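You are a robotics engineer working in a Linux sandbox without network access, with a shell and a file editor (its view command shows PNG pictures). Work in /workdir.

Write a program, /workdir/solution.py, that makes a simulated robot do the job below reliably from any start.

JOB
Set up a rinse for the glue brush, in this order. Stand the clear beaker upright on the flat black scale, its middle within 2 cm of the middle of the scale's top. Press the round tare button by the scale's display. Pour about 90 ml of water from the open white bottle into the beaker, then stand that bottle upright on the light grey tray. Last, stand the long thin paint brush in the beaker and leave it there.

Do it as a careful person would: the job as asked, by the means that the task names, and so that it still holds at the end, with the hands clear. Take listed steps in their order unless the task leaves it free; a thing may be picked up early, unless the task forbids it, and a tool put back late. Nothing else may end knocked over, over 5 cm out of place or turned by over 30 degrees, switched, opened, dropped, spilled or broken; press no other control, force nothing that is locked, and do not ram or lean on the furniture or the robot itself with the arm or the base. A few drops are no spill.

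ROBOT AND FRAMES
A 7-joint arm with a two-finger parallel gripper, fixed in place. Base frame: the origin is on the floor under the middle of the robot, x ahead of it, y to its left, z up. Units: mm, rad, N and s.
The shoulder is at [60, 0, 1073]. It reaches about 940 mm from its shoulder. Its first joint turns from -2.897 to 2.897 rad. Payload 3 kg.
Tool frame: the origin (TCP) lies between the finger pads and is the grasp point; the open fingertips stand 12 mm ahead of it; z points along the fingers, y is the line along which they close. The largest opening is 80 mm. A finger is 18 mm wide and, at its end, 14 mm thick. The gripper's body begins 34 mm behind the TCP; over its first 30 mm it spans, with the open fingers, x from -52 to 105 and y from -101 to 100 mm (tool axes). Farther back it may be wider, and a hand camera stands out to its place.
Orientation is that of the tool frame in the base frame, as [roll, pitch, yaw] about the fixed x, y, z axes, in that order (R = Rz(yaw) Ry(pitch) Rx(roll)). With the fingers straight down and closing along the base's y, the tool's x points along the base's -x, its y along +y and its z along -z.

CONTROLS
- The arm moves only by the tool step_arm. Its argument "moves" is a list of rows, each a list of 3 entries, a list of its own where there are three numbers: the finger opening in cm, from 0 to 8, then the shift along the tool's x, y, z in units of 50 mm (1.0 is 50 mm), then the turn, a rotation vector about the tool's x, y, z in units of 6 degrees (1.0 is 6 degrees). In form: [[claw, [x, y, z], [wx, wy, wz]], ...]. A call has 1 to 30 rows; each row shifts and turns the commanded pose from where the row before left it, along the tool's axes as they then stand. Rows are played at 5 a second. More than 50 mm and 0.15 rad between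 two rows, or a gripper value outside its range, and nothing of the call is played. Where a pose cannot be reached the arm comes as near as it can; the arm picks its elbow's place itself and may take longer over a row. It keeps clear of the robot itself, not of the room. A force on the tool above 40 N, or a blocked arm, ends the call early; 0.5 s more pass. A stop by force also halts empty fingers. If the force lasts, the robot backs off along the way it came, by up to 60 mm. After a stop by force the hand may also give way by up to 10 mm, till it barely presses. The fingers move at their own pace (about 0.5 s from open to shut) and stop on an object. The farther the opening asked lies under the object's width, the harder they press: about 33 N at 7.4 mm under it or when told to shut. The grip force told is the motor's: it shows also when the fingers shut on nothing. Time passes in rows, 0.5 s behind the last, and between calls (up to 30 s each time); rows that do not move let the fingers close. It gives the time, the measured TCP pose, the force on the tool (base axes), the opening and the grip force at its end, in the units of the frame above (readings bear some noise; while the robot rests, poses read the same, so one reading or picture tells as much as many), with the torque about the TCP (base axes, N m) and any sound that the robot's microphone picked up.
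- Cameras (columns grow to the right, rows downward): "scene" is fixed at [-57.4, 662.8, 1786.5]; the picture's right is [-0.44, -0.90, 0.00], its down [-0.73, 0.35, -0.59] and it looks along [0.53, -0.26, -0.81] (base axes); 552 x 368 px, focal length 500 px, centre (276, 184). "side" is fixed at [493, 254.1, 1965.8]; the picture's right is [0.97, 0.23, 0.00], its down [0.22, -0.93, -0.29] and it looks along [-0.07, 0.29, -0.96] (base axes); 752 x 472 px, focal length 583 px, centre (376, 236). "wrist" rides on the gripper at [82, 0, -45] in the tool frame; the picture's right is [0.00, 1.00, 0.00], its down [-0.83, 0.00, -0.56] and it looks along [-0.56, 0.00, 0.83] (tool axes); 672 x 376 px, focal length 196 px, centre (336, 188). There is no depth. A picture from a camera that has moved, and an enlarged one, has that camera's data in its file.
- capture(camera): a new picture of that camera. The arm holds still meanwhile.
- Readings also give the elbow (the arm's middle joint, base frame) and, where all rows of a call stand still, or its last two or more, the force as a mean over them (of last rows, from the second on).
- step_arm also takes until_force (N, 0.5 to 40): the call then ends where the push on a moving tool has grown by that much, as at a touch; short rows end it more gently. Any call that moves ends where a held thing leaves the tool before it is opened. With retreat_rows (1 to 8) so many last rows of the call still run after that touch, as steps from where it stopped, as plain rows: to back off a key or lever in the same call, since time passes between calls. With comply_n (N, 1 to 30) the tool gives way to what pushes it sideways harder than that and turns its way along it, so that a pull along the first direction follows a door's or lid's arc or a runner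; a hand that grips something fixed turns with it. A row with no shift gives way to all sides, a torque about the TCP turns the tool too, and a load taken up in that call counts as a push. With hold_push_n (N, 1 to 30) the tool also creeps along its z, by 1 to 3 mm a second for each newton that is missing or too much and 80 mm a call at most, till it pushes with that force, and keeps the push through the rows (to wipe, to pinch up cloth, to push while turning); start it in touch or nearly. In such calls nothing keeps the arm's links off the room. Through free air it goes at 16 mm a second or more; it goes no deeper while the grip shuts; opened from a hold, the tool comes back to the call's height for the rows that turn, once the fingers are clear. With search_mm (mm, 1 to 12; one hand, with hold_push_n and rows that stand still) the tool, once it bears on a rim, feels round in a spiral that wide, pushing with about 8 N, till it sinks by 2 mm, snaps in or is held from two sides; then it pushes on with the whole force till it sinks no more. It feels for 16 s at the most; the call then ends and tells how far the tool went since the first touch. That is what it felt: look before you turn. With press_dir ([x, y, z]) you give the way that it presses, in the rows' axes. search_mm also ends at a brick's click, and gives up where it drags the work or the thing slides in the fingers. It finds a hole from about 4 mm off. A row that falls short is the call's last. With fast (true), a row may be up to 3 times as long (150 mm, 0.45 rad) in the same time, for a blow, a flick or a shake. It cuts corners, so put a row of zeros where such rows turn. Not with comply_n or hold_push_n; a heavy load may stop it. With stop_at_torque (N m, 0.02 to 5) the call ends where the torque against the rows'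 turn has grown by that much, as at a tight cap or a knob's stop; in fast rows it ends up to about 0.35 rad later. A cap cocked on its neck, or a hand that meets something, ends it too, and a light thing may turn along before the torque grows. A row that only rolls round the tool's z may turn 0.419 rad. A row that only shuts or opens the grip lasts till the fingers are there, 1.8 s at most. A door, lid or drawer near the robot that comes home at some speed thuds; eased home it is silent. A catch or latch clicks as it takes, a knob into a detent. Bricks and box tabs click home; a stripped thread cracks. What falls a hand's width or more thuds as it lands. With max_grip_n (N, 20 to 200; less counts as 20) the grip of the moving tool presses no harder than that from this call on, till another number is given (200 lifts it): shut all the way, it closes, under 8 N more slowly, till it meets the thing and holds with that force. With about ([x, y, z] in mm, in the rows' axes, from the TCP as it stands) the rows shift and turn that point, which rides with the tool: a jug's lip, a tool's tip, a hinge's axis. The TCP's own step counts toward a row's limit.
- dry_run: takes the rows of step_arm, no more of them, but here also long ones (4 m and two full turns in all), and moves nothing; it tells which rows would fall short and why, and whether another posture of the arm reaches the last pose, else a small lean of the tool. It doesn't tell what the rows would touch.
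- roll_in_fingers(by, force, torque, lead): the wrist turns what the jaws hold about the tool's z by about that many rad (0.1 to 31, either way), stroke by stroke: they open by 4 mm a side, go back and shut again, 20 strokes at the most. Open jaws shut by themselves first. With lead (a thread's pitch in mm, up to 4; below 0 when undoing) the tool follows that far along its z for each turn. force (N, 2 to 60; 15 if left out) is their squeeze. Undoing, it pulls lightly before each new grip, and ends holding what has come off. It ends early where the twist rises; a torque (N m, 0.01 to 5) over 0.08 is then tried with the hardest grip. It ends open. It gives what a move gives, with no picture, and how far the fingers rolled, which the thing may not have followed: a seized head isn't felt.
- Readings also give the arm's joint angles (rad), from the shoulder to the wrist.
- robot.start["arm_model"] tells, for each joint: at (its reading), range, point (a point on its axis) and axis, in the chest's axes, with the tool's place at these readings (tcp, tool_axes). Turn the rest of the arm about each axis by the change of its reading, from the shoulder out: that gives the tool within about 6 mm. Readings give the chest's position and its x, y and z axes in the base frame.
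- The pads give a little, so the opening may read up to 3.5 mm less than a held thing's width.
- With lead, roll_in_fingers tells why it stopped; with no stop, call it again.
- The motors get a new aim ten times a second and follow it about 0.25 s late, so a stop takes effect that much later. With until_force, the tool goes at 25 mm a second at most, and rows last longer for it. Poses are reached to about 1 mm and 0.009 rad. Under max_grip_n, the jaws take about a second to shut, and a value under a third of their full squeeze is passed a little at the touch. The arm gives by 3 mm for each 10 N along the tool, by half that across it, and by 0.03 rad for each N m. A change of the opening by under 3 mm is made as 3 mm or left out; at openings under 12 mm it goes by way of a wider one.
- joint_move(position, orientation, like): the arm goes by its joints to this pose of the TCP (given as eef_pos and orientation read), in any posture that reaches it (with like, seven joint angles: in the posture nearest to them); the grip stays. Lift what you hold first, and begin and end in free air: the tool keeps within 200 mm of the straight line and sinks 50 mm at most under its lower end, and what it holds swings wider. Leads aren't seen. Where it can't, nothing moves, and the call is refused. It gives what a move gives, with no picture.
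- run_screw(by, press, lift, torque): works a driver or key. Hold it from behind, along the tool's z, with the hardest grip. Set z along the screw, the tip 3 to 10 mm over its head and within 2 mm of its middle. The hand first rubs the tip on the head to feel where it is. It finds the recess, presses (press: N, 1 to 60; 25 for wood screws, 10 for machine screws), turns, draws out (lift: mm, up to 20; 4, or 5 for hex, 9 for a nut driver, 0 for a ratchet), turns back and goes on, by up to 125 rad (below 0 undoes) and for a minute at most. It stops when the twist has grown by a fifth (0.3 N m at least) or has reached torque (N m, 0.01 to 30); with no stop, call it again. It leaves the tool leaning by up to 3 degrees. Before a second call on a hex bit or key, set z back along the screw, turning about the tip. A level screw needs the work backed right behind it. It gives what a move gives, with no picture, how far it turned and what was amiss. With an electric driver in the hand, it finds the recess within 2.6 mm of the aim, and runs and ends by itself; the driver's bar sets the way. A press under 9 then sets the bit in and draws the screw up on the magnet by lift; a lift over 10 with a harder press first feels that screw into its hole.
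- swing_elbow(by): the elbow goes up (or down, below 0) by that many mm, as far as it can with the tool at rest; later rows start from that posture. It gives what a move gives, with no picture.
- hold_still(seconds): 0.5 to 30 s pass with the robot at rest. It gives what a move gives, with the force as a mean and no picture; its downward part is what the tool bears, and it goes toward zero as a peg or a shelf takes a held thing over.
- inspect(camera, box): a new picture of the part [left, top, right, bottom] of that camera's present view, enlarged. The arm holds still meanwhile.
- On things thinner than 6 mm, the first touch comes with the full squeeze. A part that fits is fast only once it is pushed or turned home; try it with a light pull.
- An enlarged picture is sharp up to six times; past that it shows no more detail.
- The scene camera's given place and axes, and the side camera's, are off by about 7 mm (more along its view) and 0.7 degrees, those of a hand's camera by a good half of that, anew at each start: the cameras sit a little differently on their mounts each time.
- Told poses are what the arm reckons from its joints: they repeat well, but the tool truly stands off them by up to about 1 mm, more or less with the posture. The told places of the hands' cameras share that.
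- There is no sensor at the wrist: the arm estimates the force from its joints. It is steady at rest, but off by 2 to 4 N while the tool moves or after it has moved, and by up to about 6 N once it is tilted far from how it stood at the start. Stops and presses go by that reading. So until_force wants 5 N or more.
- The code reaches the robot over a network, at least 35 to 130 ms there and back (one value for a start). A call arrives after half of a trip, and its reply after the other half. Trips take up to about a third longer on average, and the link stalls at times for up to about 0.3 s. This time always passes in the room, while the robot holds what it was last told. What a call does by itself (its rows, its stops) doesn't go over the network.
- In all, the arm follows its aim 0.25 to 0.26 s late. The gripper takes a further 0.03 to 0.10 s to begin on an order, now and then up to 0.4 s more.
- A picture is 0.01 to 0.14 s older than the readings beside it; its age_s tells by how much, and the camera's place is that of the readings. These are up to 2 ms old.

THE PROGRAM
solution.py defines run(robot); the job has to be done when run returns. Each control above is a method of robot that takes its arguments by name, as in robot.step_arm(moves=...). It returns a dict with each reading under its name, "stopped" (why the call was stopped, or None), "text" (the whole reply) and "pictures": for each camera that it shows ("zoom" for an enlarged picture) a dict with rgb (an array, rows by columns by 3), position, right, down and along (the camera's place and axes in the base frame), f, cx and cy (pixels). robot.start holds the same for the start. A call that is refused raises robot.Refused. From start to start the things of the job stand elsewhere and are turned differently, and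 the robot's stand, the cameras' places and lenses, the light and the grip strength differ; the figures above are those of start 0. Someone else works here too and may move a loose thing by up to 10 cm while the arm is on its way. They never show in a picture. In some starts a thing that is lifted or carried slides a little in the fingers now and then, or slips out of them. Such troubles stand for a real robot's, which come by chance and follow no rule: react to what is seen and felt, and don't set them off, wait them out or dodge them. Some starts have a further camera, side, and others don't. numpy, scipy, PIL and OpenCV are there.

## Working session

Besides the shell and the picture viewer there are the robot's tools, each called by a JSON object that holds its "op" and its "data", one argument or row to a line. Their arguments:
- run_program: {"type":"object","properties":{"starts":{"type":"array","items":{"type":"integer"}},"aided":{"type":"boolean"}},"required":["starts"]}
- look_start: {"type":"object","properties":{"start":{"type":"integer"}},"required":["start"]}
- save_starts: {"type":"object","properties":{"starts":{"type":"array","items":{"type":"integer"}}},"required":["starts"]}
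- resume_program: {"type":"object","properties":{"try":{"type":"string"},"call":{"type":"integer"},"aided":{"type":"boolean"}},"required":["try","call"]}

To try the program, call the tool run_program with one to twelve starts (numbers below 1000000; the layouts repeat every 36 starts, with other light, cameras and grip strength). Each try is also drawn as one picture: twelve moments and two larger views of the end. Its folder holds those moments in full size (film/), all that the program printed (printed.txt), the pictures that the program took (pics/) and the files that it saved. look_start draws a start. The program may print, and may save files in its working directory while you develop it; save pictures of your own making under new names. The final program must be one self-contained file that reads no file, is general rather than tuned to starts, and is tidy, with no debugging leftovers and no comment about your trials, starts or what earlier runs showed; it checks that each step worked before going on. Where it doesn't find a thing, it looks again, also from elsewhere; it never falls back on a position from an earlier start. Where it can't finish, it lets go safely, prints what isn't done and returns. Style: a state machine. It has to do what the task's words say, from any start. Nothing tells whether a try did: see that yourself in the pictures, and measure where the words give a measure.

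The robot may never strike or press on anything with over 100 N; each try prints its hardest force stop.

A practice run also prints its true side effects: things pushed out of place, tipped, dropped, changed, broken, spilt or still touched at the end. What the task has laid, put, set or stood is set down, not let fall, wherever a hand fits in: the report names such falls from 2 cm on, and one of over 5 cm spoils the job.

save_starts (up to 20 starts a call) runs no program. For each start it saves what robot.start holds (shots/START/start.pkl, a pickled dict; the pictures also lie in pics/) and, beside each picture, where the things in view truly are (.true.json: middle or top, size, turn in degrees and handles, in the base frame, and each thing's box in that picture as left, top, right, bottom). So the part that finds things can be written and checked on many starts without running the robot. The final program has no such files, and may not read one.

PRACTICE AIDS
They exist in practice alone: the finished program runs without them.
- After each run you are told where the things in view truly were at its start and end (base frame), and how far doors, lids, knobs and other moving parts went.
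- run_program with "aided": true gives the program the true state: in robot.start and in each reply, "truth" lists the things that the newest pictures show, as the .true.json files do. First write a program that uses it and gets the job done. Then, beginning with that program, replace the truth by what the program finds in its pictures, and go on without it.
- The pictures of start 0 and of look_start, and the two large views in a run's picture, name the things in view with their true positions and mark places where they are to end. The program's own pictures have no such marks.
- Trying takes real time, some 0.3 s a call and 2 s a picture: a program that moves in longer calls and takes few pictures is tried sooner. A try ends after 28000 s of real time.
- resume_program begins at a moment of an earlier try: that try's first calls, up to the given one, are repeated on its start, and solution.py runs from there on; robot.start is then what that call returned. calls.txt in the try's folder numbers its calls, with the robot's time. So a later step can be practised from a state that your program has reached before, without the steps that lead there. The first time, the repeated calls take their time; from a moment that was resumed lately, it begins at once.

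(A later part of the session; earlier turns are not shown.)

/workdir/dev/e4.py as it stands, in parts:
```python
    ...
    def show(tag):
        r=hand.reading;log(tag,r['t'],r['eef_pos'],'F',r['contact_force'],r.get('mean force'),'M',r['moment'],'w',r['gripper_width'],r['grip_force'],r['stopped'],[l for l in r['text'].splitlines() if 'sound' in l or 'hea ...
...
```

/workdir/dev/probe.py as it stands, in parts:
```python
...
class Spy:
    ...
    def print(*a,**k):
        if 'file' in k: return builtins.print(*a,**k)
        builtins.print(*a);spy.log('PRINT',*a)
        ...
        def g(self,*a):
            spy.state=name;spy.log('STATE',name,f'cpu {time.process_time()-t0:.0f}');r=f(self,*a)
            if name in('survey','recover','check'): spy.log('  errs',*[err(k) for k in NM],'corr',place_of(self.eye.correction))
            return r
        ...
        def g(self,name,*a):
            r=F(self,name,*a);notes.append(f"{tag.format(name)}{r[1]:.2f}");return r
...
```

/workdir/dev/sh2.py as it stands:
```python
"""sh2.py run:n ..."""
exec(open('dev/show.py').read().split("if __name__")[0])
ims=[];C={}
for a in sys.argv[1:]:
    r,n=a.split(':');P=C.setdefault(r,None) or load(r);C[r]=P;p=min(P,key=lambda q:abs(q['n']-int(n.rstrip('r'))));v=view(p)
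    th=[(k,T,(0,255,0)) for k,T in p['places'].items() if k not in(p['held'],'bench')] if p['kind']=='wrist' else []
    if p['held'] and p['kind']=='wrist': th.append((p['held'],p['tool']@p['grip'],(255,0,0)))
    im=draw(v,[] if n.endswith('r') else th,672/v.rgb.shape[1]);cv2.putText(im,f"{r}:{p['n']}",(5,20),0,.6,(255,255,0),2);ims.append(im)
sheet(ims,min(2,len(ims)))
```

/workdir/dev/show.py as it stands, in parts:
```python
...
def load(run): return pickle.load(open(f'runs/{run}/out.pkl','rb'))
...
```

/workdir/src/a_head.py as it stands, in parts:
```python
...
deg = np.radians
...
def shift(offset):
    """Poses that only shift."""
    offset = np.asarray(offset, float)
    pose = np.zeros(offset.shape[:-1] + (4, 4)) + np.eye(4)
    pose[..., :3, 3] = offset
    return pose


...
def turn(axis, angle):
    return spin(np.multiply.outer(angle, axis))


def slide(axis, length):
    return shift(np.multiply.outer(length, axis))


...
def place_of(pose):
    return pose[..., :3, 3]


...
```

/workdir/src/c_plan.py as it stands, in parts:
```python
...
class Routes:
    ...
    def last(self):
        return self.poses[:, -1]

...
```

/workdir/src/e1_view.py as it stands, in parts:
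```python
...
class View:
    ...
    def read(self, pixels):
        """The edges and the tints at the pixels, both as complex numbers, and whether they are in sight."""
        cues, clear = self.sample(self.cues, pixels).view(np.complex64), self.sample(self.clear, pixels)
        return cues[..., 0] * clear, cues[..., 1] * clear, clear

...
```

```bash
cd /workdir; cat src/e1_view.py src/e2_match.py src/e3_display.py
```

```text
# ------------------------------------------------------------------ pictures

@dataclass
class View:
    """A picture with the pose of its camera, whose z looks ahead."""
    rgb: np.ndarray
    focal: float
    centre: np.ndarray
    pose: np.ndarray
    screens: tuple = ()     # convex bodies that hide a part of it, as sets of points
    claimed: tuple = ()     # edges that belong to known things, as sets of points with their tangents

    @staticmethod
    def of(picture, screens=()):
        pose = shift(picture["position"])
        pose[:3, :3] = np.transpose([picture["right"], picture["down"], picture["along"]])
        return View(picture["rgb"], picture["f"], np.array([picture["cx"], picture["cy"]]), pose, screens)

    def corrected(self, correction):
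        return replace(self, pose=self.pose @ correction)

    def behind(self, points):
        return replace(self, screens=(*self.screens, points))

    @cached_property
    def half(self):
        rgb = cv2.resize(self.rgb, None, fx=0.5, fy=0.5, interpolation=cv2.INTER_AREA)
        return replace(self, rgb=rgb, focal=self.focal / 2, centre=self.centre / 2)

    def reduced(self, points, mm):
        """The view, reduced till so many mm at the nearest of the points span only a few pixels."""
        span = self.focal * mm / length(points - place_of(self.pose)).min()
        return self.half.reduced(points, mm) if span > 3 and len(self.rgb) > 60 else self

    def pixels(self, points):
        """Where the points show, as complex numbers: column + row * 1j."""
        local = (points - place_of(self.pose)) @ self.pose[:3, :3]
        spots = self.centre + self.focal * local[..., :2] / np.maximum(local[..., 2:], 1e-3)
        return np.clip(spots[..., 0], -1e4, 1e4) + 1j * np.clip(spots[..., 1], -1e4, 1e4)

    @staticmethod
    def sample(image, pixels):
        """The image's values at a 2D array of pixels; zero outside."""
        return cv2.remap(image, (pixels.real - 0.5).astype(np.float32), (pixels.imag - 0.5).astype(np.float32),
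                         cv2.INTER_LINEAR)

    @cached_property
    def clear(self):
        """One where the picture is neither hidden nor claimed, else zero."""
        mask = np.zeros(self.rgb.shape[:2], np.float32)
        mask[1:-1, 1:-1] = 1
        for points in self.screens:
            cv2.fillConvexPoly(mask, cv2.convexHull(as_pairs(self.pixels(points)).astype(np.int32)), 0)
        for edges in self.claimed:
            dashes = self.pixels(edges[:, None, :3] + edges[:, None, 3:] * [[-5], [5]])
            cv2.polylines(mask, list(as_pairs(dashes).astype(np.int32)), False, 0, 2)
        return cv2.erode(mask, np.ones((3, 3)))

    @cached_property
    def cues(self):
        """Per pixel: crisp edges, as a vector at twice their normal's angle, then brightness and warmth of colour."""
        colour = cv2.GaussianBlur(np.log(self.rgb + np.float32(25)), None, 0.7)
        slopes = cv2.Sobel(colour, -1, 1, 0) + 1j * cv2.Sobel(colour, -1, 0, 1)
        tensor = cv2.GaussianBlur(as_pairs((slopes ** 2).sum(2)), None, 0.7)
        power = length(tensor)[..., None] + 1e-9
        edges = tensor / power * np.log1p(np.sqrt(power / (4 * np.median(power) + 0.003)))
        tints = np.dstack([colour.mean(2), colour[..., 0] - colour[..., 2]])
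        return np.dstack([edges - cv2.GaussianBlur(edges, None, 3.0),
                          tints - cv2.GaussianBlur(tints, None, 20.0)]).astype(np.float32)

    def read(self, pixels):
        """The edges and the tints at the pixels, both as complex numbers, and whether they are in sight."""
        cues, clear = self.sample(self.cues, pixels).view(np.complex64), self.sample(self.clear, pixels)
        return cues[..., 0] * clear, cues[..., 1] * clear, clear

    def match(self, poses, edges):
        """How well edges show at the points (with their tangents) in each pose, and whether they are in sight."""
        pixels = self.pixels(apply(poses, edges[..., :3]))
        along = self.pixels(apply(poses, edges[..., :3] + edges[..., 3:])) - pixels
        found, _, clear = self.read(pixels)
        return np.tanh(-(found * np.exp(-2j * np.angle(along))).real), clear


def as_pairs(numbers):
    return np.stack([numbers.real, numbers.imag], -1)


def hand_screens(tool, opening):
    """The corners of the blocks that make up the fingers and the palm."""
    blocks = [np.transpose(grid((-20, 20), (-101, 101), (-34, -40)))]
    for side in (-1, 1):
        for (inner, outer, z), (back_inner, back_outer, back_z) in (((0, 13, 12), (0, 15, -8)),
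                                                                    ((5, 16, -4), (10, 28, -34))):
            blocks.append([(x, side * (opening / 2 + y), depth) for x in (-10, 10)
                           for y, depth in ((inner, z), (outer, z), (back_inner, back_z), (back_outer, back_z))])
    return tuple(apply(tool, corners) for corners in blocks)


def level_grid(centre, size, cell, height):
    """A square grid of points at this height, with x along its rows."""
    ticks = cell * (np.arange(size) - size // 2)
    return np.dstack(np.broadcast_arrays(centre[0] + ticks, centre[1] + ticks[:, None], height)).astype(np.float32)


def landmarks(view, centre):
    """Small marks on the bench, seen as from above: their places, rays in the camera's frame and descriptors."""
    points = level_grid(centre, 920, 1.3, BENCH_Z + 30)
    pixels = view.pixels(points)
    plan = view.sample(cv2.cvtColor(view.rgb, cv2.COLOR_RGB2GRAY), pixels)
    sift = cv2.SIFT_create(contrastThreshold=0.025)
    marks = sift.detect(plan, view.sample(view.clear, pixels).astype(np.uint8))
    upright = {mark.pt: cv2.KeyPoint(*mark.pt, mark.size, 0, 0, mark.octave) for mark in marks if mark.size < 12}
    if len(upright) < 5:
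        return None
    marks, descriptors = sift.compute(plan, list(upright.values()))
    places = points[0, 0] + 1.3 * np.array([(mark.pt[0] - 0.25, mark.pt[1] - 0.25, 0) for mark in marks])
    return places, unit(apply(inv(view.pose), places)), descriptors


def calibrate(views, centre):
    """How the hand camera truly sits against its told pose, so that the rays to marks seen twice meet."""
    seen = [(view, *marks) for view in views if (marks := landmarks(view, centre))]
    pairs = []
    for (a, a_places, a_rays, a_looks), (b, b_places, b_rays, b_looks) in combinations(seen, 2):
        unlike = cdist(a_looks, b_looks)
        unlike[cdist(a_places, b_places) > 130] = 1e3
        other, (best, second) = unlike.argmin(1), np.partition(unlike, 1)[:, :2].T
        sure = (unlike.argmin(0)[other] == np.arange(len(other))) & (best < 0.8 * second) & (best < 300)
        pairs.append((a.pose, a_rays[sure], b.pose, b_rays[other[sure]]))
    if sum(len(pair[1]) for pair in pairs) < 30:
        return np.eye(4)

    def correction(values):
        return shift(values[:3]) @ spin(values[3:])

    def misses(values):
        found = []
        for a, a_rays, b, b_rays in pairs:
            a, b = a @ correction(values), b @ correction(values)
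            base = unit(place_of(b) - place_of(a))
            a_rays, b_rays = a_rays @ a[:3, :3].T, b_rays @ b[:3, :3].T
            found.append(np.cross(a_rays, b_rays) @ base
                         / np.hypot(length(np.cross(a_rays, base)), length(np.cross(b_rays, base))))
        return np.concatenate(found)

    values, spread = np.zeros(6), np.array([4, 4, 8, 0.008, 0.008, 0.008])
    for noise in (0.03, 0.015, 0.008, 0.004, 0.002, 0.002, 0.002):
        weights = 1 / np.hypot(noise, misses(values))
        values = least_squares(lambda v: np.r_[misses(v) * weights, v / spread], values, x_scale=spread).x
    return correction(values)

# ------------------------------------------------------------ finding things

SKIN_POINTS = 48    # round a turned body


def loop(x, y, half_x, half_y, rounding, z, spacing):
    """Points round a level rectangle with rounded corners, and the tangents there."""
    angles = np.linspace(0, 2 * np.pi, 240, endpoint=False) + 1e-3
    corners = np.c_[x + half_x * np.sign(np.cos(angles)), y + half_y * np.sign(np.sin(angles))]
    path = (corners + max(rounding, 1e-3) * np.c_[np.cos(angles), np.sin(angles)]) @ [1, 1j]
    path = np.append(path, path[0])
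    along = np.append(0, np.cumsum(abs(np.diff(path))))
    marks = np.arange(spacing / 2, along[-1], spacing)
    points, ahead = np.interp(marks, along, path), np.interp(marks + 0.01, along, path)
    return np.c_[as_pairs(points), np.full(len(marks), z), unit(as_pairs(ahead - points)), 0 * marks]


def ring(radius, z, spacing):
    return loop(0, 0, 0, 0, radius, z, spacing)


def line(start, end, count):
    """Points on a straight edge, and the tangents there."""
    return np.c_[np.linspace(start, end, count), np.tile(unit(np.subtract(end, start)), (count, 1))]


def skin(profile, spacing):
    """Points on a turned body with this (height, radius) profile, and the normals there."""
    heights, radii = np.transpose(profile)
    z, angles = grid(np.arange(heights[0] + spacing / 2, heights[-1], spacing), turns(360, 360 / SKIN_POINTS))
    slope = np.interp(z + 0.5, heights, radii) - np.interp(z - 0.5, heights, radii)
    outward = np.c_[np.cos(angles), np.sin(angles)]
    return np.c_[outward * np.interp(z, heights, radii)[:, None], z, unit(np.c_[outward, -slope])]


def posed(pose, points):
    """Points with a direction at each, of the pose's own frame."""
    return np.c_[apply(pose, points[:, :3]), points[:, 3:] @ pose[:3, :3].T]


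@dataclass
class Shape:
    """What a thing looks like."""
    needed: float               # the score that a match must reach
    yaws: np.ndarray            # the turns that it can be told apart in
    edges: list                 # in pieces that lie at about one height each
    skin: np.ndarray = None     # a turned body, whose outline depends on the view
    sides: tuple = ()           # that outline from straight above, if it is lying
    stripes: tuple = ()         # points, and the tint (brightness + warmth * 1j) by which they stand out along y

    @cached_property
    def points(self):
        return np.vstack([*self.edges, *self.sides])[:, :3]

    @cached_property
    def hull(self):
        return np.vstack([self.points, self.skin[:, :3]])

    def outline(self, eye):
        """Points and tangents of the edges that show from this place in the thing's frame."""
        if self.skin is None:
            return np.vstack(self.edges)
        sight = unit(self.skin[:, :3] - eye)
        slant = (sight * self.skin[:, 3:]).sum(1).reshape(-1, SKIN_POINTS)
        slant = slant + np.roll(slant, 1, 1)
        grazing = (slant * np.roll(slant, -1, 1) < 0).ravel()
        return np.vstack([*self.edges, np.c_[self.skin[:, :3], np.cross(self.skin[:, 3:], sight)][grazing]])


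BEAKER_RINGS = [ring(28.7, BEAKER_HEIGHT, 2.5), ring(26, 2, 4)]
BEAKER_SKIN = skin([(3, 26), (73, 28.5)], 3)
BOTTLE_SKIN = skin([(0, 29), (96, 29), (106, 26.5), (129, 13)], 4)
BRUSH_SKIN = skin([(-112, 1.3), (-70, 2.6), (0, 3.4), (25, 4.2), (52, 3.3), (84, 2.7), (92, 3.2), (112, 0.5)], 5)
NO_MATCH = (np.eye(4), 0.0)
STRIPE_SIDES = np.array([[0, -8, 0], [0, 8, 0]])

SHAPES = {
    "bench": Shape(0.27, turns(360, 2), [loop(-107.5, 55.5, 152.5, 83.5, 0, 45, 14), ring(25, 45, 8),
                                         loop(-164, 114.5, 75, 17.5, 0, 45, 8), loop(10.5, 58.5, 27.5, 27.5, 0, 45, 8),
                                         loop(212, 206, 95, 85, 0, 110, 10), loop(166.5, 171.5, 27.5, 27.5, 0, 110, 10)]),
    "scale": Shape(0.3, turns(360, 3), [loop(0, 0, 66.5, 91.5, 18, 16, 8), loop(0, -86.5, 30, 12, 0, 18, 3),
                                        loop(55, -86, 0, 0, 9, 21, 5)]),
    "tray": Shape(0.2, turns(180, 4), [loop(0, 0, 64.5, 39.5, 3, 9.5, 4), loop(0, 0, 22.5, 38, 0, 4, 7)]),
    "bottle": Shape(0.2, turns(1, 1), [ring(11.4, BOTTLE_HEIGHT, 2), ring(15.2, 130, 5)], BOTTLE_SKIN),
    "brush": Shape(0.15, turns(360, 2), [line([x, -1.5, 7], [x, 1.5, 7], 5) for x in (53, 84.5)],
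                   posed(slide(Z, BRUSH_AXIS) @ turn(Y, np.pi / 2), BRUSH_SKIN),
                   [line([-80, y, BRUSH_AXIS], [50, y, BRUSH_AXIS], 23) for y in (-3.4, 3.4)],
                   [(np.linspace([-100, 0, 5], [50, 0, 5], 31), -1), (np.linspace([86, 0, 5], [107, 0, 5], 12), 1j)]),
    "beaker": Shape(0.2, turns(1, 1), BEAKER_RINGS, BEAKER_SKIN),
    "fallen beaker": Shape(0.2, turns(360, 6),
                           [arc for edge in BEAKER_RINGS
                            for arc in np.array_split(np.roll(posed(ON_ITS_SIDE, edge), len(edge) // 8, 0), 4)],
                           posed(ON_ITS_SIDE, BEAKER_SKIN),
                           [line([-34, 27 * side, 28], [35, 29.5 * side, 30], 24) for side in (-1, 1)]),
}


def weight_of(counts, views):
    """What sums over so many sightings are divided by: a little more, so that a glimpse counts for less."""
    return np.maximum(counts, 0.6) + 0.15 * len(views)


def outline_in(view, shape, pose):
    return shape.outline(place_of(inv(pose) @ view.pose))


def scores_of(shape, poses, views):
    """How well the shape matches the views in each of the poses, which are close to each other."""
    sums, counts = np.zeros((2, 1 + len(shape.stripes), len(poses)))
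    for view in views:
        match, clear = view.match(poses, outline_in(view, shape, poses[len(poses) // 2]))
        sums[0] += match.mean(1)
        counts[0] += clear.mean(1)
        for part, (points, tint) in enumerate(shape.stripes, 1):
            (_, middle, clear), *sides = [view.read(view.pixels(apply(poses, points + side)))
                                          for side in (0, *STRIPE_SIDES)]
            contrast = np.min([((middle - side[1]) * np.conj(tint)).real for side in sides], 0)
            sums[part] += (0.4 * np.tanh(3 * contrast) * clear).mean(1)
            counts[part] += clear.mean(1)
    return (sums / weight_of(counts, views)).mean(0)


def in_sight(shape, pose, view):
    """Whether the view shows most of the shape in this pose."""
    return view.match(pose[None], outline_in(view, shape, pose))[1].mean() > 0.55


def fit(shape, pose, views):
    """Climbs, on the level, to the pose that matches best; also tells its score."""
    ticks = np.arange(-2, 3)
    x, y, twist = grid(ticks, ticks, ticks if len(shape.yaws) > 1 else [0])
    views = [view.reduced(apply(pose, shape.points), 2) for view in views]
    for step in (2, 1, 0.5, 0.25):
        poses = shift(step * np.c_[x, y, 0 * x]) @ pose @ turn(Z, step * twist / 100)
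        scores = scores_of(shape, poses, views) - 1e-6 * length(np.c_[x, y, twist])
        pose = poses[scores.argmax()]
    return pose, scores.max()


def differ(shape, pose, other, mm):
    """Whether the two poses put some part of the shape further apart than that."""
    return length(apply(pose, shape.points) - apply(other, shape.points)).max() > mm


def from_above(views, points):
    """The spectra of the views' mean edges and tints on a level grid, with the edges' angles as seen from above."""
    edge_sum, tint_sum, count = 0, 0, 0
    for view in views:
        pixels = view.pixels(points)
        edges, tints, clear = view.read(pixels)
        by_y, by_x = np.gradient(pixels)
        normal = np.exp(-0.5j * np.angle(edges))
        turned = np.exp(2j * np.arctan2((normal * by_y).real, (normal * by_x).real))
        edge_sum, tint_sum, count = edge_sum + np.tanh(abs(edges)) * turned, tint_sum + tints, count + clear
    count = weight_of(count, views)
    return [fft.fft2((total / count).astype(np.complex64)) for total in (edge_sum, tint_sum)]


def stencil(shape):
    """The shape from above, in layers: for each height and cue (0 edges, 1 tints), points and their weights."""
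    layers = defaultdict(list)
    for edge in (*shape.edges, *shape.sides):
        layers[round(edge[:, 2].mean()), 0].append((edge[:, :3], -(edge[:, 3] + 1j * edge[:, 4]) ** 2))
    for points, tint in shape.stripes:
        for side, share in zip((0, *STRIPE_SIDES), (40, -20, -20)):
            layers[round(points[0, 2]), 1].append((points + side, share * tint / len(points)))
    return layers


def candidates(shape, views, centre, reach):
    """The likely poses of the shape within reach of the centre and at its height, the likeliest first."""
    radius, layers = length(shape.points[:, :2]).max(), stencil(shape)
    cell = 3.0 if radius > 100 else 2.0
    size = fft.next_fast_len(int(2 * (reach + radius + 25) / cell))
    views = [view.reduced(centre[None], cell) for view in views]
    maps = {z: from_above(views, level_grid(centre, size, cell, centre[2] + z)) for z in {z for z, _ in layers}}
    best, best_yaw = np.full((size, size), -np.inf), np.zeros((size, size))
    for yaw in shape.yaws:
        spectrum = 0
        for (z, cue), marks in layers.items():
            stamp = np.zeros((size, size), np.complex64)
            for points, weights in marks:
                columns, rows = np.round(apply(turn(Z, yaw), points)[:, :2] / cell).astype(int).T
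                np.add.at(stamp, (rows, columns), weights * np.exp(2j * yaw * (cue == 0)))
            spectrum = spectrum + maps[z][cue] * fft.fft2(stamp).conj()
        scores = fft.ifft2(spectrum).real
        best_yaw[scores > best] = yaw
        best = np.maximum(best, scores)
    places = level_grid(centre, size, cell, centre[2])
    peaks = (best == cv2.dilate(best, np.ones((9, 9)))) & (abs(places - centre).max(2) <= reach)
    return (shift(places[peaks]) @ turn(Z, best_yaw[peaks]))[np.argsort(-best[peaks])[:500]]


def search(shape, views, centre, reach, allowed):
    """The shape's best allowed pose near the centre, and its score."""
    poses = candidates(shape, views, centre, reach)
    fits = [fit(shape, pose, views) for pose in poses[allowed(poses)][:10]]
    if fits and shape.sides:
        fits.append(fit(shape, max(fits, key=score_of)[0] @ turn(Z, np.pi), views))
    return max(fits, key=score_of, default=NO_MATCH)


def score_of(match):
    return match[1]


@dataclass
class Hold:
    """A thing in the fingers."""
    name: str
    grip: np.ndarray        # its pose in the tool's frame
    width: float
    has_slid: bool = False

    def is_firm(self, width):
        """Whether this opening of the fingers shows that they still have the thing by the same part."""
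        return width > self.width - min(4, self.width / 2)

    def follow_mouth(self, view, tool):
        """Sees by the bottle's mouth whether it has swivelled far between the fingers, and allows for that."""
        angles, aside, sag = grid(np.arange(-22, 22.1, 0.5), np.arange(-1.5, 1.6, 0.5), np.arange(-5, 1.6, 0.7))
        grips = turn(Y, deg(angles)) @ slide(Y, aside) @ self.grip @ slide(Z, sag)
        match, clear = replace(view, screens=()).half.match(tool @ grips, SHAPES["bottle"].edges[0])
        scores = match.mean(1) / np.maximum(clear.mean(1), 0.6) - 0.005 * abs(angles) - 0.01 * abs(sag)
        best = scores.argmax()
        if abs(angles[best]) > 8 and scores[best] > 0.22:
            self.grip, self.has_slid = grips[best], True

# ------------------------------------------------------- reading the display

DIGITS = """
....++.... .......... ....++.... ....++.... .......... .......... ....+++... .......... ...++++... ....++....
..+####+.. ...+##+... ..######.. ..######.. .....###+. .########. ..+#####.. +########. ..######.. ..#####+..
.+##++##+. .+####+... .###++###. .###++###. ....+###+. .###+++++. .+##++##+. +########. .###++###. .###++##+.
.##+..+##. .##+##+... .##+..+##. +##+..+##. ...+####.. .##+...... .##+..+++. ......+##. .##+..+##. +##+..+##.
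.##+..+##. .+..##+... ......+##. ......+##. ...##.##+. .##+...... .##....... ......##.. .##+..+##. +##...+##.
+##...+##. ....##+... ......###. ......##+. ..+#+.##.. .##+###+.. +##.++++.. .....##+.. .+##..##+. +##...+##+
+##....##. ....##+... .....+##.. ...+###+.. ..##..##+. .#######+. +#######+. ....+##... ..+####+.. .##+..+##+
+##....##. ....##+... ....###+.. ...+####.. .##...##+. .+++..+##+ +###..+##. ....##+... .+##++##+. .+#######+
.##....##. ....##+... ...###.... ......+##. +#+...##+. .......##+ +##+...##+ ...+##.... .##+..+##. ..+##++##.
.##+..+##. ....##+... ..###..... .......##+ ########## .......##+ .##+...##+ ...+#+.... +##....##+ ......+##.
.##+..+##. ....##+... .+##...... +##....##+ ++++++###+ +##...+##+ .##+..+##. ...##+.... +##....##+ .++...+##.
.+##++##+. .+++###+++ +###+####. .###++###. ......##+. .###++###. .+##++###. ...##..... .###..+##. .###++##+.
..+####+.. .########+ +########+ .+######+. ......##+. .+######.. ..+#####.. ..+##..... .+######+. ..#####+..
...+++.... .......... ....+..... ...++++... .......... ...++++... ....+++... ....+..... ...++++... ...+++....
"""
INK = np.float32([[".+#".index(sign) for sign in "".join(row.split())] for row in DIGITS.strip().splitlines()])
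GLYPHS = np.hsplit(INK, 10)

# The text shrinks to fit the display: a digit's width and where each digit begins. The last one counts tenths.
TEXT_LAYOUTS = [(12.05, (0, 18.1)), (10.05, (0, 10.05, 25.15)), (8.35, (0, 8.35, 16.7, 29.35))]


def read_display(view, scale):
    """The grams that the scale's display shows in this view, or None if they can't be read for sure."""
    readings = []
    for width, starts in TEXT_LAYOUTS:
        cell = width / 20
        x, y = np.meshgrid(np.arange(-55, 55, cell), np.arange(35, -35, -cell))
        pixels = view.pixels(apply(scale, DISPLAY_MIDDLE + np.dstack([x, y, 0 * x])))
        ink = cv2.GaussianBlur(-view.sample(view.rgb[..., 1].astype(np.float32), pixels), None, 0.8)
        glyphs = [cv2.GaussianBlur(cv2.resize(glyph, (20, 28)), None, 0.8) for glyph in GLYPHS]
        matches = np.array([cv2.dilate(cv2.matchTemplate(ink, glyph, cv2.TM_CCOEFF_NORMED), np.ones((3, 3)))
                            for glyph in glyphs])
        columns = np.round(np.array(starts) / cell).astype(int)
        span = matches.shape[2] - columns[-1]
        slots = np.array([matches[:, :, column:column + span] for column in columns]).reshape(len(columns), 10, -1)
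        slots = slots[:, :, slots.max(1).mean(0).argmax()]
        second, best = np.sort(slots)[:, -2:].T
        readings.append((best.min(), (best - second)[:-1].min(), int("".join(map(str, slots.argmax(1)))) / 10))
    match, lead, grams = max(readings)
    return grams if match > 0.8 and lead > 0.02 else None
```

```bash
cd /workdir; cat dev/show.py | head -40; python - <<'E'
import pickle,numpy as np
C=pickle.load(open('runs/022_start24/calls.pkl','rb'))
for c in C:
    if 225<=c['n']<=238 or 300<=c['n']<=334:
        b=c['T'].get('brush');k=c['T'].get('beaker')
        print(c['n'],c['name'],round(c['t']),c['eef_pos'],c['orientation'],c['contact_force'],c['gripper_width'],(c['stopped'] or '')[:50],'| brush',b['centre'],b['yaw'],b['tilt'],'beaker',k['centre'])
E
sed -n '225,240p' runs/022_start24/calls.txt | cut -c1-250
```

```text
"""show.py run n1 n2 ...: wrist pictures with the believed outlines drawn"""
import sys,pickle,glob,time
exec(''.join(open(f).read() for f in sorted(glob.glob('src/[a-g]*.py'))))
np.set_printoptions(precision=1,suppress=True,linewidth=200)
NM={'beaker':'beaker','scale':'bench scale','bottle':'rinse water bottle','tray':'parts tray','brush':'small paint brush'}
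def load(run): return pickle.load(open(f'runs/{run}/out.pkl','rb'))
def view(p,corr=True):
    pic=dict(p['pic'],rgb=cv2.imdecode(p['pic']['rgb'],1))
    v=View.of(pic,hand_screens(p['tool'],p['width']) if p['kind']=='wrist' else ())
    return v.corrected(p['corr']) if corr and p['cam']=='wrist' else v
def draw(v,things,k=1.5):
    im=cv2.resize(v.rgb,None,fx=k,fy=k,interpolation=cv2.INTER_CUBIC)
    for name,pose,col in things:
        o=SHAPES[name].outline(place_of(np.linalg.inv(pose)@v.pose))
        for q in v.pixels(apply(pose,o[:,:3])): cv2.circle(im,(int(q.real*k),int(q.imag*k)),1,col,-1)
    return im
def sheet(ims,cols=2,fn='dev/out.png'):
    h,w=ims[0].shape[:2];ims=[cv2.resize(i,(w,h)) for i in ims]
    while len(ims)%cols: ims.append(ims[0]*0)
    Image=__import__('PIL.Image').Image
    Image.fromarray(np.vstack([np.hstack(ims[i:i+cols]) for i in range(0,len(ims),cols)])).save(fn)
if __name__=='__main__': pass
225 capture 245 None None None None  | brush [13.0, 664.0, 988.0] 127.0 2 beaker [615.0, 367.0, 956.0]
226 step_arm 246 [20.0, 654.8, 1040.6] [3.142, -0.435, 2.217] [1.4, -0.7, -1.9] 0.0 stopped in row 3: the held thing left the tool; th | brush [36.0, 636.0, 907.0] 127.0 3 beaker [615.0, 367.0, 956.0]
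227 hold_still 248 [20.1, 654.7, 1040.6] [3.141, -0.436, 2.217] [1.4, -0.9, -1.8] 0.0  | brush [37.0, 636.0, 905.0] 127.0 0 beaker [615.0, 367.0, 956.0]
228 step_arm 249 [20.1, 654.5, 1080.3] [3.141, -0.435, 2.215] [-0.3, -0.3, -0.8] 0.0  | brush [37.0, 636.0, 905.0] 127.0 0 beaker [615.0, 367.0, 956.0]
229 step_arm 250 [19.9, 654.7, 1080.3] [3.142, -0.435, 2.217] [0.2, -0.3, -0.6] 40.2  | brush [37.0, 636.0, 905.0] 127.0 0 beaker [615.0, 367.0, 956.0]
230 step_arm 252 [47.5, 618.0, 1180.5] [-3.141, -0.436, 2.215] [0.0, -0.3, -0.8] 40.2  | brush [37.0, 636.0, 905.0] 127.0 0 beaker [615.0, 367.0, 956.0]
231 step_arm 253 [48.8, 579.8, 1209.9] [3.14, -0.436, 2.215] [1.4, -1.2, -1.7] 40.2  | brush [37.0, 636.0, 905.0] 127.0 0 beaker [615.0, 367.0, 956.0]
232 joint_move 255 [70.7, 560.8, 1244.8] [3.126, -0.091, 0.949] [1.3, -0.3, -1.2] 40.2  | brush [37.0, 636.0, 905.0] 127.0 0 beaker [615.0, 367.0, 956.0]
233 joint_move 257 [47.7, 560.7, 1263.2] [3.077, -0.155, 0.328] [0.6, -0.2, -1.4] 40.2  | brush [37.0, 636.0, 905.0] 127.0 0 beaker [615.0, 367.0, 956.0]
234 joint_move 259 [32.6, 564.0, 1257.3] [3.128, -0.117, -0.597] [2.8, -1.4, -0.9] 40.2  | brush [37.0, 636.0, 905.0] 127.0 0 beaker [615.0, 367.0, 956.0]
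235 joint_move 260 [23.9, 570.7, 1251.7] [3.137, -0.107, -1.052] [1.1, -1.8, -1.0] 40.2  | brush [37.0, 636.0, 905.0] 127.0 0 beaker [615.0, 367.0, 956.0]
236 joint_move 262 [20.7, 571.9, 1246.0] [3.091, -0.15, -1.892] [2.1, 0.0, -0.3] 40.2  | brush [37.0, 636.0, 905.0] 127.0 0 beaker [615.0, 367.0, 956.0]
237 joint_move 263 [19.0, 574.5, 1246.4] [3.1, -0.208, -2.309] [0.7, -2.1, -2.5] 40.2  | brush [37.0, 636.0, 905.0] 127.0 0 beaker [615.0, 367.0, 956.0]
238 joint_move 266 [544.4, 318.8, 1210.2] [3.138, -0.26, -1.333] [0.7, -1.6, 0.4] 40.2  | brush [37.0, 636.0, 905.0] 127.0 0 beaker [615.0, 367.0, 956.0]
300 capture 363 None None None None  | brush [374.0, 494.0, 1083.0] -133.0 22 beaker [615.0, 367.0, 956.0]
301 step_arm 364 [425.0, 489.3, 1096.3] [-3.141, -0.44, -2.096] [0.1, -4.4, -0.4] 6.2  | brush [418.0, 477.0, 1082.0] -120.0 22 beaker [615.0, 367.0, 956.0]
302 capture 364 None None None None  | brush [418.0, 477.0, 1082.0] -120.0 22 beaker [615.0, 367.0, 956.0]
303 step_arm 365 [466.6, 473.9, 1097.2] [-3.14, -0.44, -1.88] [1.9, -3.9, -1.4] 6.2  | brush [463.0, 460.0, 1083.0] -108.0 22 beaker [615.0, 367.0, 956.0]
304 capture 365 None None None None  | brush [463.0, 460.0, 1083.0] -108.0 22 beaker [615.0, 367.0, 956.0]
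305 step_arm 367 [508.7, 459.0, 1096.5] [3.138, -0.433, -1.657] [-1.4, -2.7, -0.5] 6.2  | brush [508.0, 445.0, 1082.0] -95.0 22 beaker [615.0, 367.0, 956.0]
306 capture 367 None None None None  | brush [507.0, 445.0, 1082.0] -95.0 22 beaker [615.0, 367.0, 956.0]
307 step_arm 368 [550.8, 443.5, 1097.1] [3.14, -0.435, -1.44] [1.4, -5.1, -0.6] 6.2  | brush [553.0, 430.0, 1082.0] -83.0 22 beaker [615.0, 367.0, 956.0]
308 capture 368 None None None None  | brush [553.0, 430.0, 1082.0] -83.0 22 beaker [615.0, 367.0, 956.0]
309 step_arm 370 [592.9, 428.5, 1096.4] [3.14, -0.441, -1.218] [0.2, -3.5, 0.0] 6.2  | brush [598.0, 415.0, 1082.0] -70.0 22 beaker [615.0, 367.0, 956.0]
310 capture 370 None None None None  | brush [598.0, 415.0, 1082.0] -70.0 22 beaker [615.0, 367.0, 956.0]
311 step_arm 371 [593.3, 426.8, 1108.3] [3.14, -0.201, -1.218] [0.5, -0.6, -2.8] 6.2  | brush [597.0, 417.0, 1091.0] -70.0 35 beaker [615.0, 367.0, 956.0]
312 capture 371 None None None None  | brush [597.0, 417.0, 1091.0] -70.0 35 beaker [615.0, 367.0, 956.0]
313 step_arm 372 [594.3, 424.8, 1119.6] [-3.142, 0.035, -1.225] [1.9, -0.8, -0.4] 6.2  | brush [596.0, 420.0, 1100.0] -70.0 48 beaker [615.0, 367.0, 956.0]
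314 capture 372 None None None None  | brush [596.0, 419.0, 1100.0] -70.0 48 beaker [615.0, 367.0, 956.0]
315 step_arm 373 [595.0, 422.3, 1131.6] [-3.135, 0.271, -1.216] [1.4, 0.5, -2.2] 6.2  | brush [595.0, 422.0, 1112.0] -69.0 61 beaker [615.0, 367.0, 956.0]
316 capture 373 None None None None  | brush [595.0, 421.0, 1112.0] -70.0 61 beaker [615.0, 367.0, 956.0]
317 step_arm 374 [596.3, 420.7, 1142.7] [3.14, 0.508, -1.218] [-0.7, 1.5, -0.1] 6.2  | brush [595.0, 424.0, 1123.0] -71.0 75 beaker [615.0, 367.0, 956.0]
318 capture 374 None None None None  | brush [595.0, 424.0, 1123.0] -71.0 75 beaker [615.0, 367.0, 956.0]
319 step_arm 376 [596.9, 418.3, 1153.9] [3.14, 0.738, -1.219] [0.1, -0.1, -2.4] 6.2  | brush [594.0, 426.0, 1136.0] -75.0 88 beaker [615.0, 367.0, 956.0]
320 capture 376 None None None None  | brush [594.0, 426.0, 1136.0] -75.0 88 beaker [615.0, 367.0, 956.0]
321 step_arm 376 [597.0, 417.7, 1158.0] [-3.14, 0.825, -1.223] [-0.8, -2.0, -1.8] 6.2  | brush [594.0, 427.0, 1141.0] 111.0 93 beaker [615.0, 367.0, 956.0]
322 capture 376 None None None None  | brush [593.0, 427.0, 1141.0] 110.0 93 beaker [615.0, 367.0, 956.0]
323 step_arm 378 [602.0, 405.5, 1117.7] [-3.14, 0.822, -1.22] [0.5, 0.5, -0.1] 6.2  | brush [598.0, 415.0, 1101.0] 110.0 92 beaker [615.0, 367.0, 956.0]
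324 capture 378 None None None None  | brush [598.0, 415.0, 1101.0] 110.0 92 beaker [615.0, 367.0, 956.0]
325 step_arm 379 [604.9, 397.3, 1091.3] [-3.14, 0.822, -1.22] [0.7, 0.4, -2.5] 6.2  | brush [601.0, 407.0, 1074.0] 110.0 92 beaker [615.0, 367.0, 956.0]
326 capture 379 None None None None  | brush [601.0, 407.0, 1074.0] 110.0 92 beaker [615.0, 367.0, 956.0]
327 step_arm 382 [609.2, 385.1, 1048.1] [-3.14, 0.82, -1.22] [1.2, 1.3, -1.7] 6.2  | brush [606.0, 395.0, 1031.0] 111.0 92 beaker [616.0, 364.0, 956.0]
328 step_arm 384 [607.3, 392.2, 1048.5] [-3.133, 0.73, -1.215] [1.7, 1.5, 1.8] 5.9 stopped in row 4: the force on the tool changed by | brush [604.0, 401.0, 1030.0] -72.0 88 beaker [616.0, 364.0, 956.0]
329 step_arm 385 [607.1, 391.7, 1044.9] [-3.136, 0.726, -1.218] [0.3, 0.4, 0.7] 40.2  | brush [547.0, 511.0, 915.0] -62.0 4 beaker [616.0, 364.0, 956.0]
330 step_arm 387 [631.6, 322.0, 1127.6] [-3.136, 0.726, -1.218] [0.2, 0.9, -1.9] 40.2  | brush [547.0, 511.0, 914.0] -62.0 5 beaker [616.0, 364.0, 956.0]
331 step_arm 388 [581.2, 253.7, 1207.4] [-3.134, 0.726, -1.218] [0.3, -1.5, 0.1] 40.2  | brush [547.0, 511.0, 914.0] -62.0 5 beaker [616.0, 364.0, 956.0]
332 joint_move 394 [209.2, 560.0, 1209.9] [3.14, -0.26, -0.609] [0.9, -1.4, -0.4] 40.2  | brush [547.0, 511.0, 914.0] -62.0 5 beaker [616.0, 364.0, 956.0]
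333 step_arm 395 [209.2, 560.1, 1209.7] [3.14, -0.26, -0.609] [1.0, -1.1, -0.4] 80.0  | brush [547.0, 511.0, 914.0] -62.0 5 beaker [616.0, 364.0, 956.0]
334 capture 395 None None None None  | brush [547.0, 511.0, 914.0] -62.0 5 beaker [616.0, 364.0, 956.0]
225 245.2 s capture
226 246.5 s step_arm
227 248.0 s hold_still
228 249.0 s step_arm
229 250.1 s step_arm
230 251.9 s step_arm
231 253.1 s step_arm
232 255.2 s joint_move
233 256.8 s joint_move
234 258.7 s joint_move
235 260.0 s joint_move
236 261.9 s joint_move
237 263.2 s joint_move
238 266.0 s joint_move
239 267.1 s step_arm
240 267.2 s capture
```

```bash
cd /workdir; python dev/sh2.py 022_start24:273 022_start24:276 022_start24:310 022_start24:318 022_start24:323 022_start24:327
```

```text
(no output)
```

View /workdir/dev/out.png

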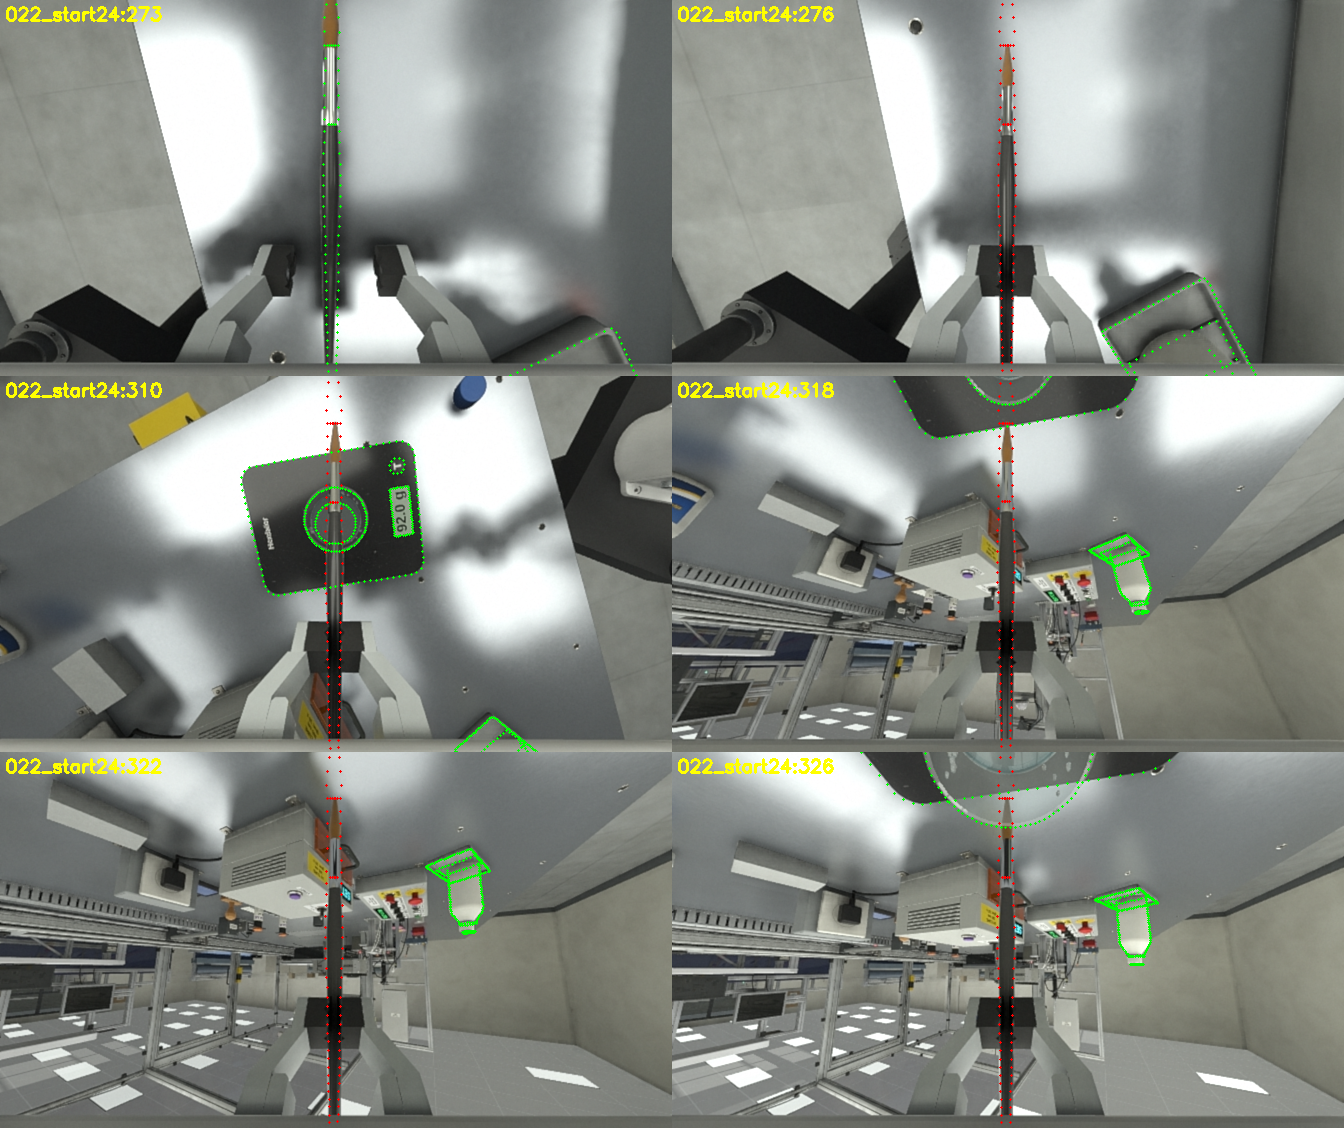

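```bash
cd /workdir; cat > dev/v20.py <<'E'
exec(open('dev/show.py').read().split("if __name__")[0])
import os
def true_brush(t,belief):
    best=None
    for tl in (t['tilt'],-t['tilt'],180-t['tilt'],t['tilt']-180):
      for yw in (t['yaw'],t['yaw']+180):
        P=shift(t['centre'])@turn(Z,deg(yw))@turn(Y,deg(tl))@slide(Z,-5)
        d=P[:3,0]@belief[:3,0]
        if best is None or d>best[0]: best=(d,P)
    return best[1]
if __name__=='__main__':
  for d in sorted(glob.glob('runs/0*')):
    if not os.path.exists(d+'/out.pkl') or int(d[5:8])<12: continue
    try: P=pickle.load(open(d+'/out.pkl','rb'))
    except Exception as e: print(d,e);continue
    out=[];g0=None
    for p in P:
        if p['held']=='brush' and p['kind']=='wrist' and 'brush' in p['T']:
            B=p['tool']@p['grip'];T=true_brush(p['T']['brush'],B);r=inv(p['tool'])@T;g=p['grip']
            a=np.degrees(np.arctan2(r[2,0],r[0,0])-np.arctan2(g[2,0],g[0,0]));a=(a+180)%360-180
            if g0 is None or not np.allclose(g0,g): out.append(f"| grip x{place_of(inv(g))[0]:.0f} dir {np.degrees(np.arctan2(g[2,0],g[0,0])):.0f}:");g0=g;last=None
            s=(round(a),round((inv(B)@T)[0,3]))
            if last is None or abs(s[0]-last[0])>2 or abs(s[1]-last[1])>2: out.append(f"{p['n']}:{s}");last=s
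    print(d,*out)
E
python dev/v20.py
```

```text
runs/012_start4
runs/013_start4
runs/014_start1
runs/014_start2
runs/014_start3
runs/014_start6
runs/015_start1 | grip x-28 dir 25: 329:(0, -4)
runs/015_start10 | grip x-28 dir 25: 161:(0, -1)
runs/015_start11 | grip x-26 dir 25: 179:(1, 3)
runs/015_start2
runs/015_start4 | grip x-28 dir 25: 151:(3, -2)
runs/015_start7
runs/016_start1 | grip x-13 dir 25: 201:(4, 0) 209:(-4, 0) 213:(4, 1) 215:(-4, 1) | grip x-8 dir 25: 279:(1, 1)
runs/016_start21 | grip x-61 dir 25: 239:(1, 1) | grip x-13 dir 25: 268:(1, 1) | grip x-13 dir 25: 334:(2, 1) 340:(-2, 1)
runs/016_start32
runs/016_start4 | grip x-14 dir 25: 212:(1, 0) | grip x-13 dir 24: 238:(0, 0) | grip x-14 dir 25: 246:(0, -1) | grip x-15 dir 25: 294:(-8, 2) 296:(8, 0) 298:(-8, 2) 300:(8, 1) 302:(-8, 2) 306:(8, 0) 308:(2, 1)
runs/018_start0 | grip x-14 dir 25: 238:(-2, 1) 240:(2, 0) 244:(-2, 1) 252:(2, 1) 254:(-2, 0)
runs/018_start13 | grip x-15 dir 25: 213:(7, 0) 245:(-6, 0) | grip x-13 dir 27: 253:(-7, 1) | grip x-14 dir 25: 255:(2, 1)
runs/018_start14
runs/018_start27 | grip x-39 dir -155: 278:(-36, -3)
runs/018_start28 | grip x-14 dir 25: 208:(-2, 1) 210:(2, 0) 212:(-2, 1) 216:(2, 0)
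runs/018_start30 | grip x-13 dir 5: 207:(-3, 2) | grip x-14 dir -1: 209:(7, 0) 211:(-7, -1) 213:(7, 1) | grip x-13 dir 5: 215:(1, 1) | grip x-15 dir 4: 235:(-3, 0) 237:(1, 1) | grip x-13 dir 11: 239:(-6, 2)
runs/018_start32 | grip x-39 dir -155: 220:(0, 0)
runs/018_start9 | grip x-38 dir -155: 216:(-2, 0)
runs/019_start1
runs/019_start13 | grip x-13 dir 25: 311:(3, 0) 343:(-3, -1) 345:(3, 0) 347:(-3, -1)
runs/019_start4
runs/019_start9 | grip x-38 dir -155: 270:(-1, -1) 286:(3, -1) 288:(-3, 0) 294:(3, 0) 298:(-4, 0) 306:(3, 1) 310:(-4, 0)
runs/020_start1
runs/020_start13 | grip x-15 dir 25: 216:(-5, 1) 220:(4, 0) 228:(-4, 1) 234:(4, 1)
runs/020_start28 | grip x-15 dir 25: 248:(3, 2) 252:(-3, 0) 274:(1, 1)
runs/020_start4
runs/021_start11
runs/021_start13 | grip x-12 dir 25: 215:(5, 0) 219:(-5, 1)
runs/021_start22 | grip x-12 dir 25: 281:(1, -1) 307:(-2, -2) 319:(1, -1)
runs/021_start25 | grip x-13 dir 5: 466:(4, 1) 474:(-4, 1) | grip x-14 dir 25: 502:(30, -4) 506:(30, 2) 510:(30, -3) 512:(-30, 2) 516:(30, -4) | grip x-13 dir 25: 548:(76, 4) 550:(-76, -6) 552:(-77, 4) 554:(76, 4) 556:(-76, -5) 558:(76, 4) 560:(64, -5) 562:(51, -5) 564:(40, 2) 566:(28, -3) 568:(18, 1) 570:(15, 0)
runs/022_start12 | grip x-15 dir 25: 221:(4, 0) 249:(0, 1)
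runs/022_start15 | grip x-14 dir 25: 219:(8, 0) 229:(-8, 1) 239:(9, 0) 241:(-9, 0) 251:(2, 1) 261:(-1, 0)
runs/022_start16 | grip x-13 dir 25: 246:(1, -1) 254:(-2, 0) 266:(1, -1)
runs/022_start19 | grip x-13 dir 25: 263:(1, 1) 271:(-3, 0) 273:(2, 0) 277:(-3, 0) 279:(3, 0) 283:(-3, -2) 285:(2, 0)
runs/022_start20 | grip x-14 dir 25: 189:(4, -1) 191:(-4, 0) 193:(4, 0) 199:(-4, 0) 201:(1, 0)
runs/022_start23 | grip x-15 dir 25: 289:(3, 1) 295:(-3, 1) 297:(3, 1) 305:(-3, 1) 307:(1, 1)
runs/022_start24 | grip x-14 dir 25: 223:(2, -2) | grip x-15 dir 25: 276:(22, -2) 288:(-22, 1) 290:(22, -3) 296:(-22, 1) 298:(22, -3) 300:(-22, 1) 306:(22, -2) 310:(-22, 2) 312:(21, 2) 314:(21, -2) 322:(15, 0) 324:(16, -3)
runs/022_start26 | grip x-13 dir 25: 208:(5, -2) 218:(-5, -1) 222:(5, -2) 226:(-5, -1) 232:(1, 0)
```

```bash
cd /workdir; python - <<'E'
import pickle,numpy as np
for run,lo,hi in (('022_start24',217,225),('022_start24',270,279),('018_start27',272,280)):
  C=pickle.load(open(f'runs/{run}/calls.pkl','rb'))
  for c in C:
    if lo<=c['n']<=hi:
        b=c['T'].get('brush')
        print(c['n'],c['name'],round(c['t'],1),c['eef_pos'],c['orientation'],c['contact_force'],c['gripper_width'],(c['stopped'] or '')[:50],'| brush',b['centre'],b['yaw'],b['tilt'],b.get('size'))
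  print()
print(b)
E
```

```text
217 step_arm 238.1 [32.5, 638.0, 960.4] [3.141, -0.434, 2.215] [1.1, 0.4, -2.6] 40.2  | brush [13.0, 663.0, 905.0] 127.0 0 [225.0, 9.0, 10.0]
218 capture 238.1 None None None None  | brush [13.0, 663.0, 905.0] 127.0 0 [225.0, 9.0, 10.0]
219 step_arm 240.8 [20.3, 654.3, 916.0] [-3.141, -0.436, 2.216] [1.3, -1.0, -1.8] 40.2  | brush [13.0, 663.0, 905.0] 127.0 0 [225.0, 9.0, 10.0]
220 capture 240.8 None None None None  | brush [13.0, 663.0, 905.0] 127.0 0 [225.0, 9.0, 10.0]
221 step_arm 242.5 [20.3, 654.2, 916.1] [-3.141, -0.436, 2.216] [1.3, -0.9, -1.8] 6.2  | brush [13.0, 664.0, 905.0] 127.0 2 [225.0, 9.0, 10.0]
222 step_arm 243.9 [19.6, 654.3, 957.5] [3.142, -0.435, 2.217] [1.1, 0.3, -0.7] 6.2  | brush [13.0, 664.0, 947.0] 127.0 2 [225.0, 9.0, 10.0]
223 capture 243.9 None None None None  | brush [13.0, 664.0, 946.0] 127.0 2 [225.0, 9.0, 10.0]
224 step_arm 245.2 [19.7, 654.4, 999.3] [3.142, -0.435, 2.217] [1.0, 1.1, -2.8] 6.2  | brush [13.0, 664.0, 988.0] 127.0 2 [225.0, 9.0, 10.0]
225 capture 245.2 None None None None  | brush [13.0, 664.0, 988.0] 127.0 2 [225.0, 9.0, 10.0]

270 step_arm 342.0 [59.2, 609.3, 959.7] [3.138, -0.438, 2.232] [0.3, -0.2, -0.1] 40.2  | brush [37.0, 636.0, 905.0] 127.0 0 [225.0, 9.0, 10.0]
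271 capture 342.0 None None None None  | brush [37.0, 636.0, 905.0] 127.0 0 [225.0, 9.0, 10.0]
272 step_arm 344.7 [47.3, 625.9, 915.8] [3.138, -0.438, 2.232] [-0.4, 1.1, 0.4] 40.2  | brush [37.0, 636.0, 905.0] 127.0 0 [225.0, 9.0, 10.0]
273 capture 344.7 None None None None  | brush [37.0, 636.0, 905.0] 127.0 0 [225.0, 9.0, 10.0]
274 step_arm 345.9 [47.2, 625.8, 915.9] [3.138, -0.438, 2.232] [-0.6, 0.8, 0.4] 6.2  | brush [38.0, 637.0, 905.0] 128.0 9 [225.0, 9.0, 10.0]
275 step_arm 347.3 [46.5, 625.8, 957.4] [3.14, -0.438, 2.232] [-0.9, -1.1, -0.9] 6.2  | brush [38.0, 637.0, 943.0] 128.0 22 [225.0, 9.0, 10.0]
276 capture 347.3 None None None None  | brush [38.0, 637.0, 943.0] 128.0 22 [225.0, 9.0, 10.0]
277 step_arm 348.6 [46.4, 625.9, 998.6] [3.14, -0.438, 2.232] [-2.3, 0.6, -2.0] 6.2  | brush [38.0, 637.0, 984.0] 128.0 22 [225.0, 9.0, 10.0]
278 capture 348.6 None None None None  | brush [38.0, 637.0, 984.0] 128.0 22 [225.0, 9.0, 10.0]
279 step_arm 349.8 [46.6, 626.1, 1040.4] [3.138, -0.438, 2.232] [-0.3, -0.9, -2.3] 6.2  | brush [38.0, 637.0, 1026.0] 128.0 22 [225.0, 9.0, 10.0]

272 capture 400.2 None None None None  | brush [209.0, 461.0, 905.0] 178.0 36 [225.0, 9.0, 10.0]
273 step_arm 402.9 [247.8, 460.8, 915.1] [3.142, -0.436, -0.001] [1.1, 1.7, 0.6] 39.5  | brush [209.0, 461.0, 905.0] 178.0 36 [225.0, 9.0, 10.0]
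274 capture 402.9 None None None None  | brush [209.0, 461.0, 905.0] 178.0 36 [225.0, 9.0, 10.0]
275 step_arm 404.5 [247.7, 460.7, 915.0] [3.14, -0.436, -0.001] [1.0, 1.6, 0.7] 5.1  | brush [209.0, 461.0, 905.0] 178.0 36 [225.0, 9.0, 10.0]
276 capture 404.5 None None None None  | brush [209.0, 461.0, 905.0] 178.0 36 [225.0, 9.0, 10.0]
277 step_arm 406.2 [247.7, 460.9, 959.7] [3.14, -0.436, -0.001] [0.4, -0.6, 0.3] 5.1  | brush [209.0, 461.0, 949.0] 179.0 36 [225.0, 9.0, 10.0]
278 capture 406.2 None None None None  | brush [209.0, 461.0, 950.0] 179.0 36 [225.0, 9.0, 10.0]

{'name': 'small paint brush', 'centre': [209.0, 461.0, 950.0], 'size': [225.0, 9.0, 10.0], 'yaw': 179.0, 'tilt': 36, 'foot_top_z': [943.0, 956.0]}
```

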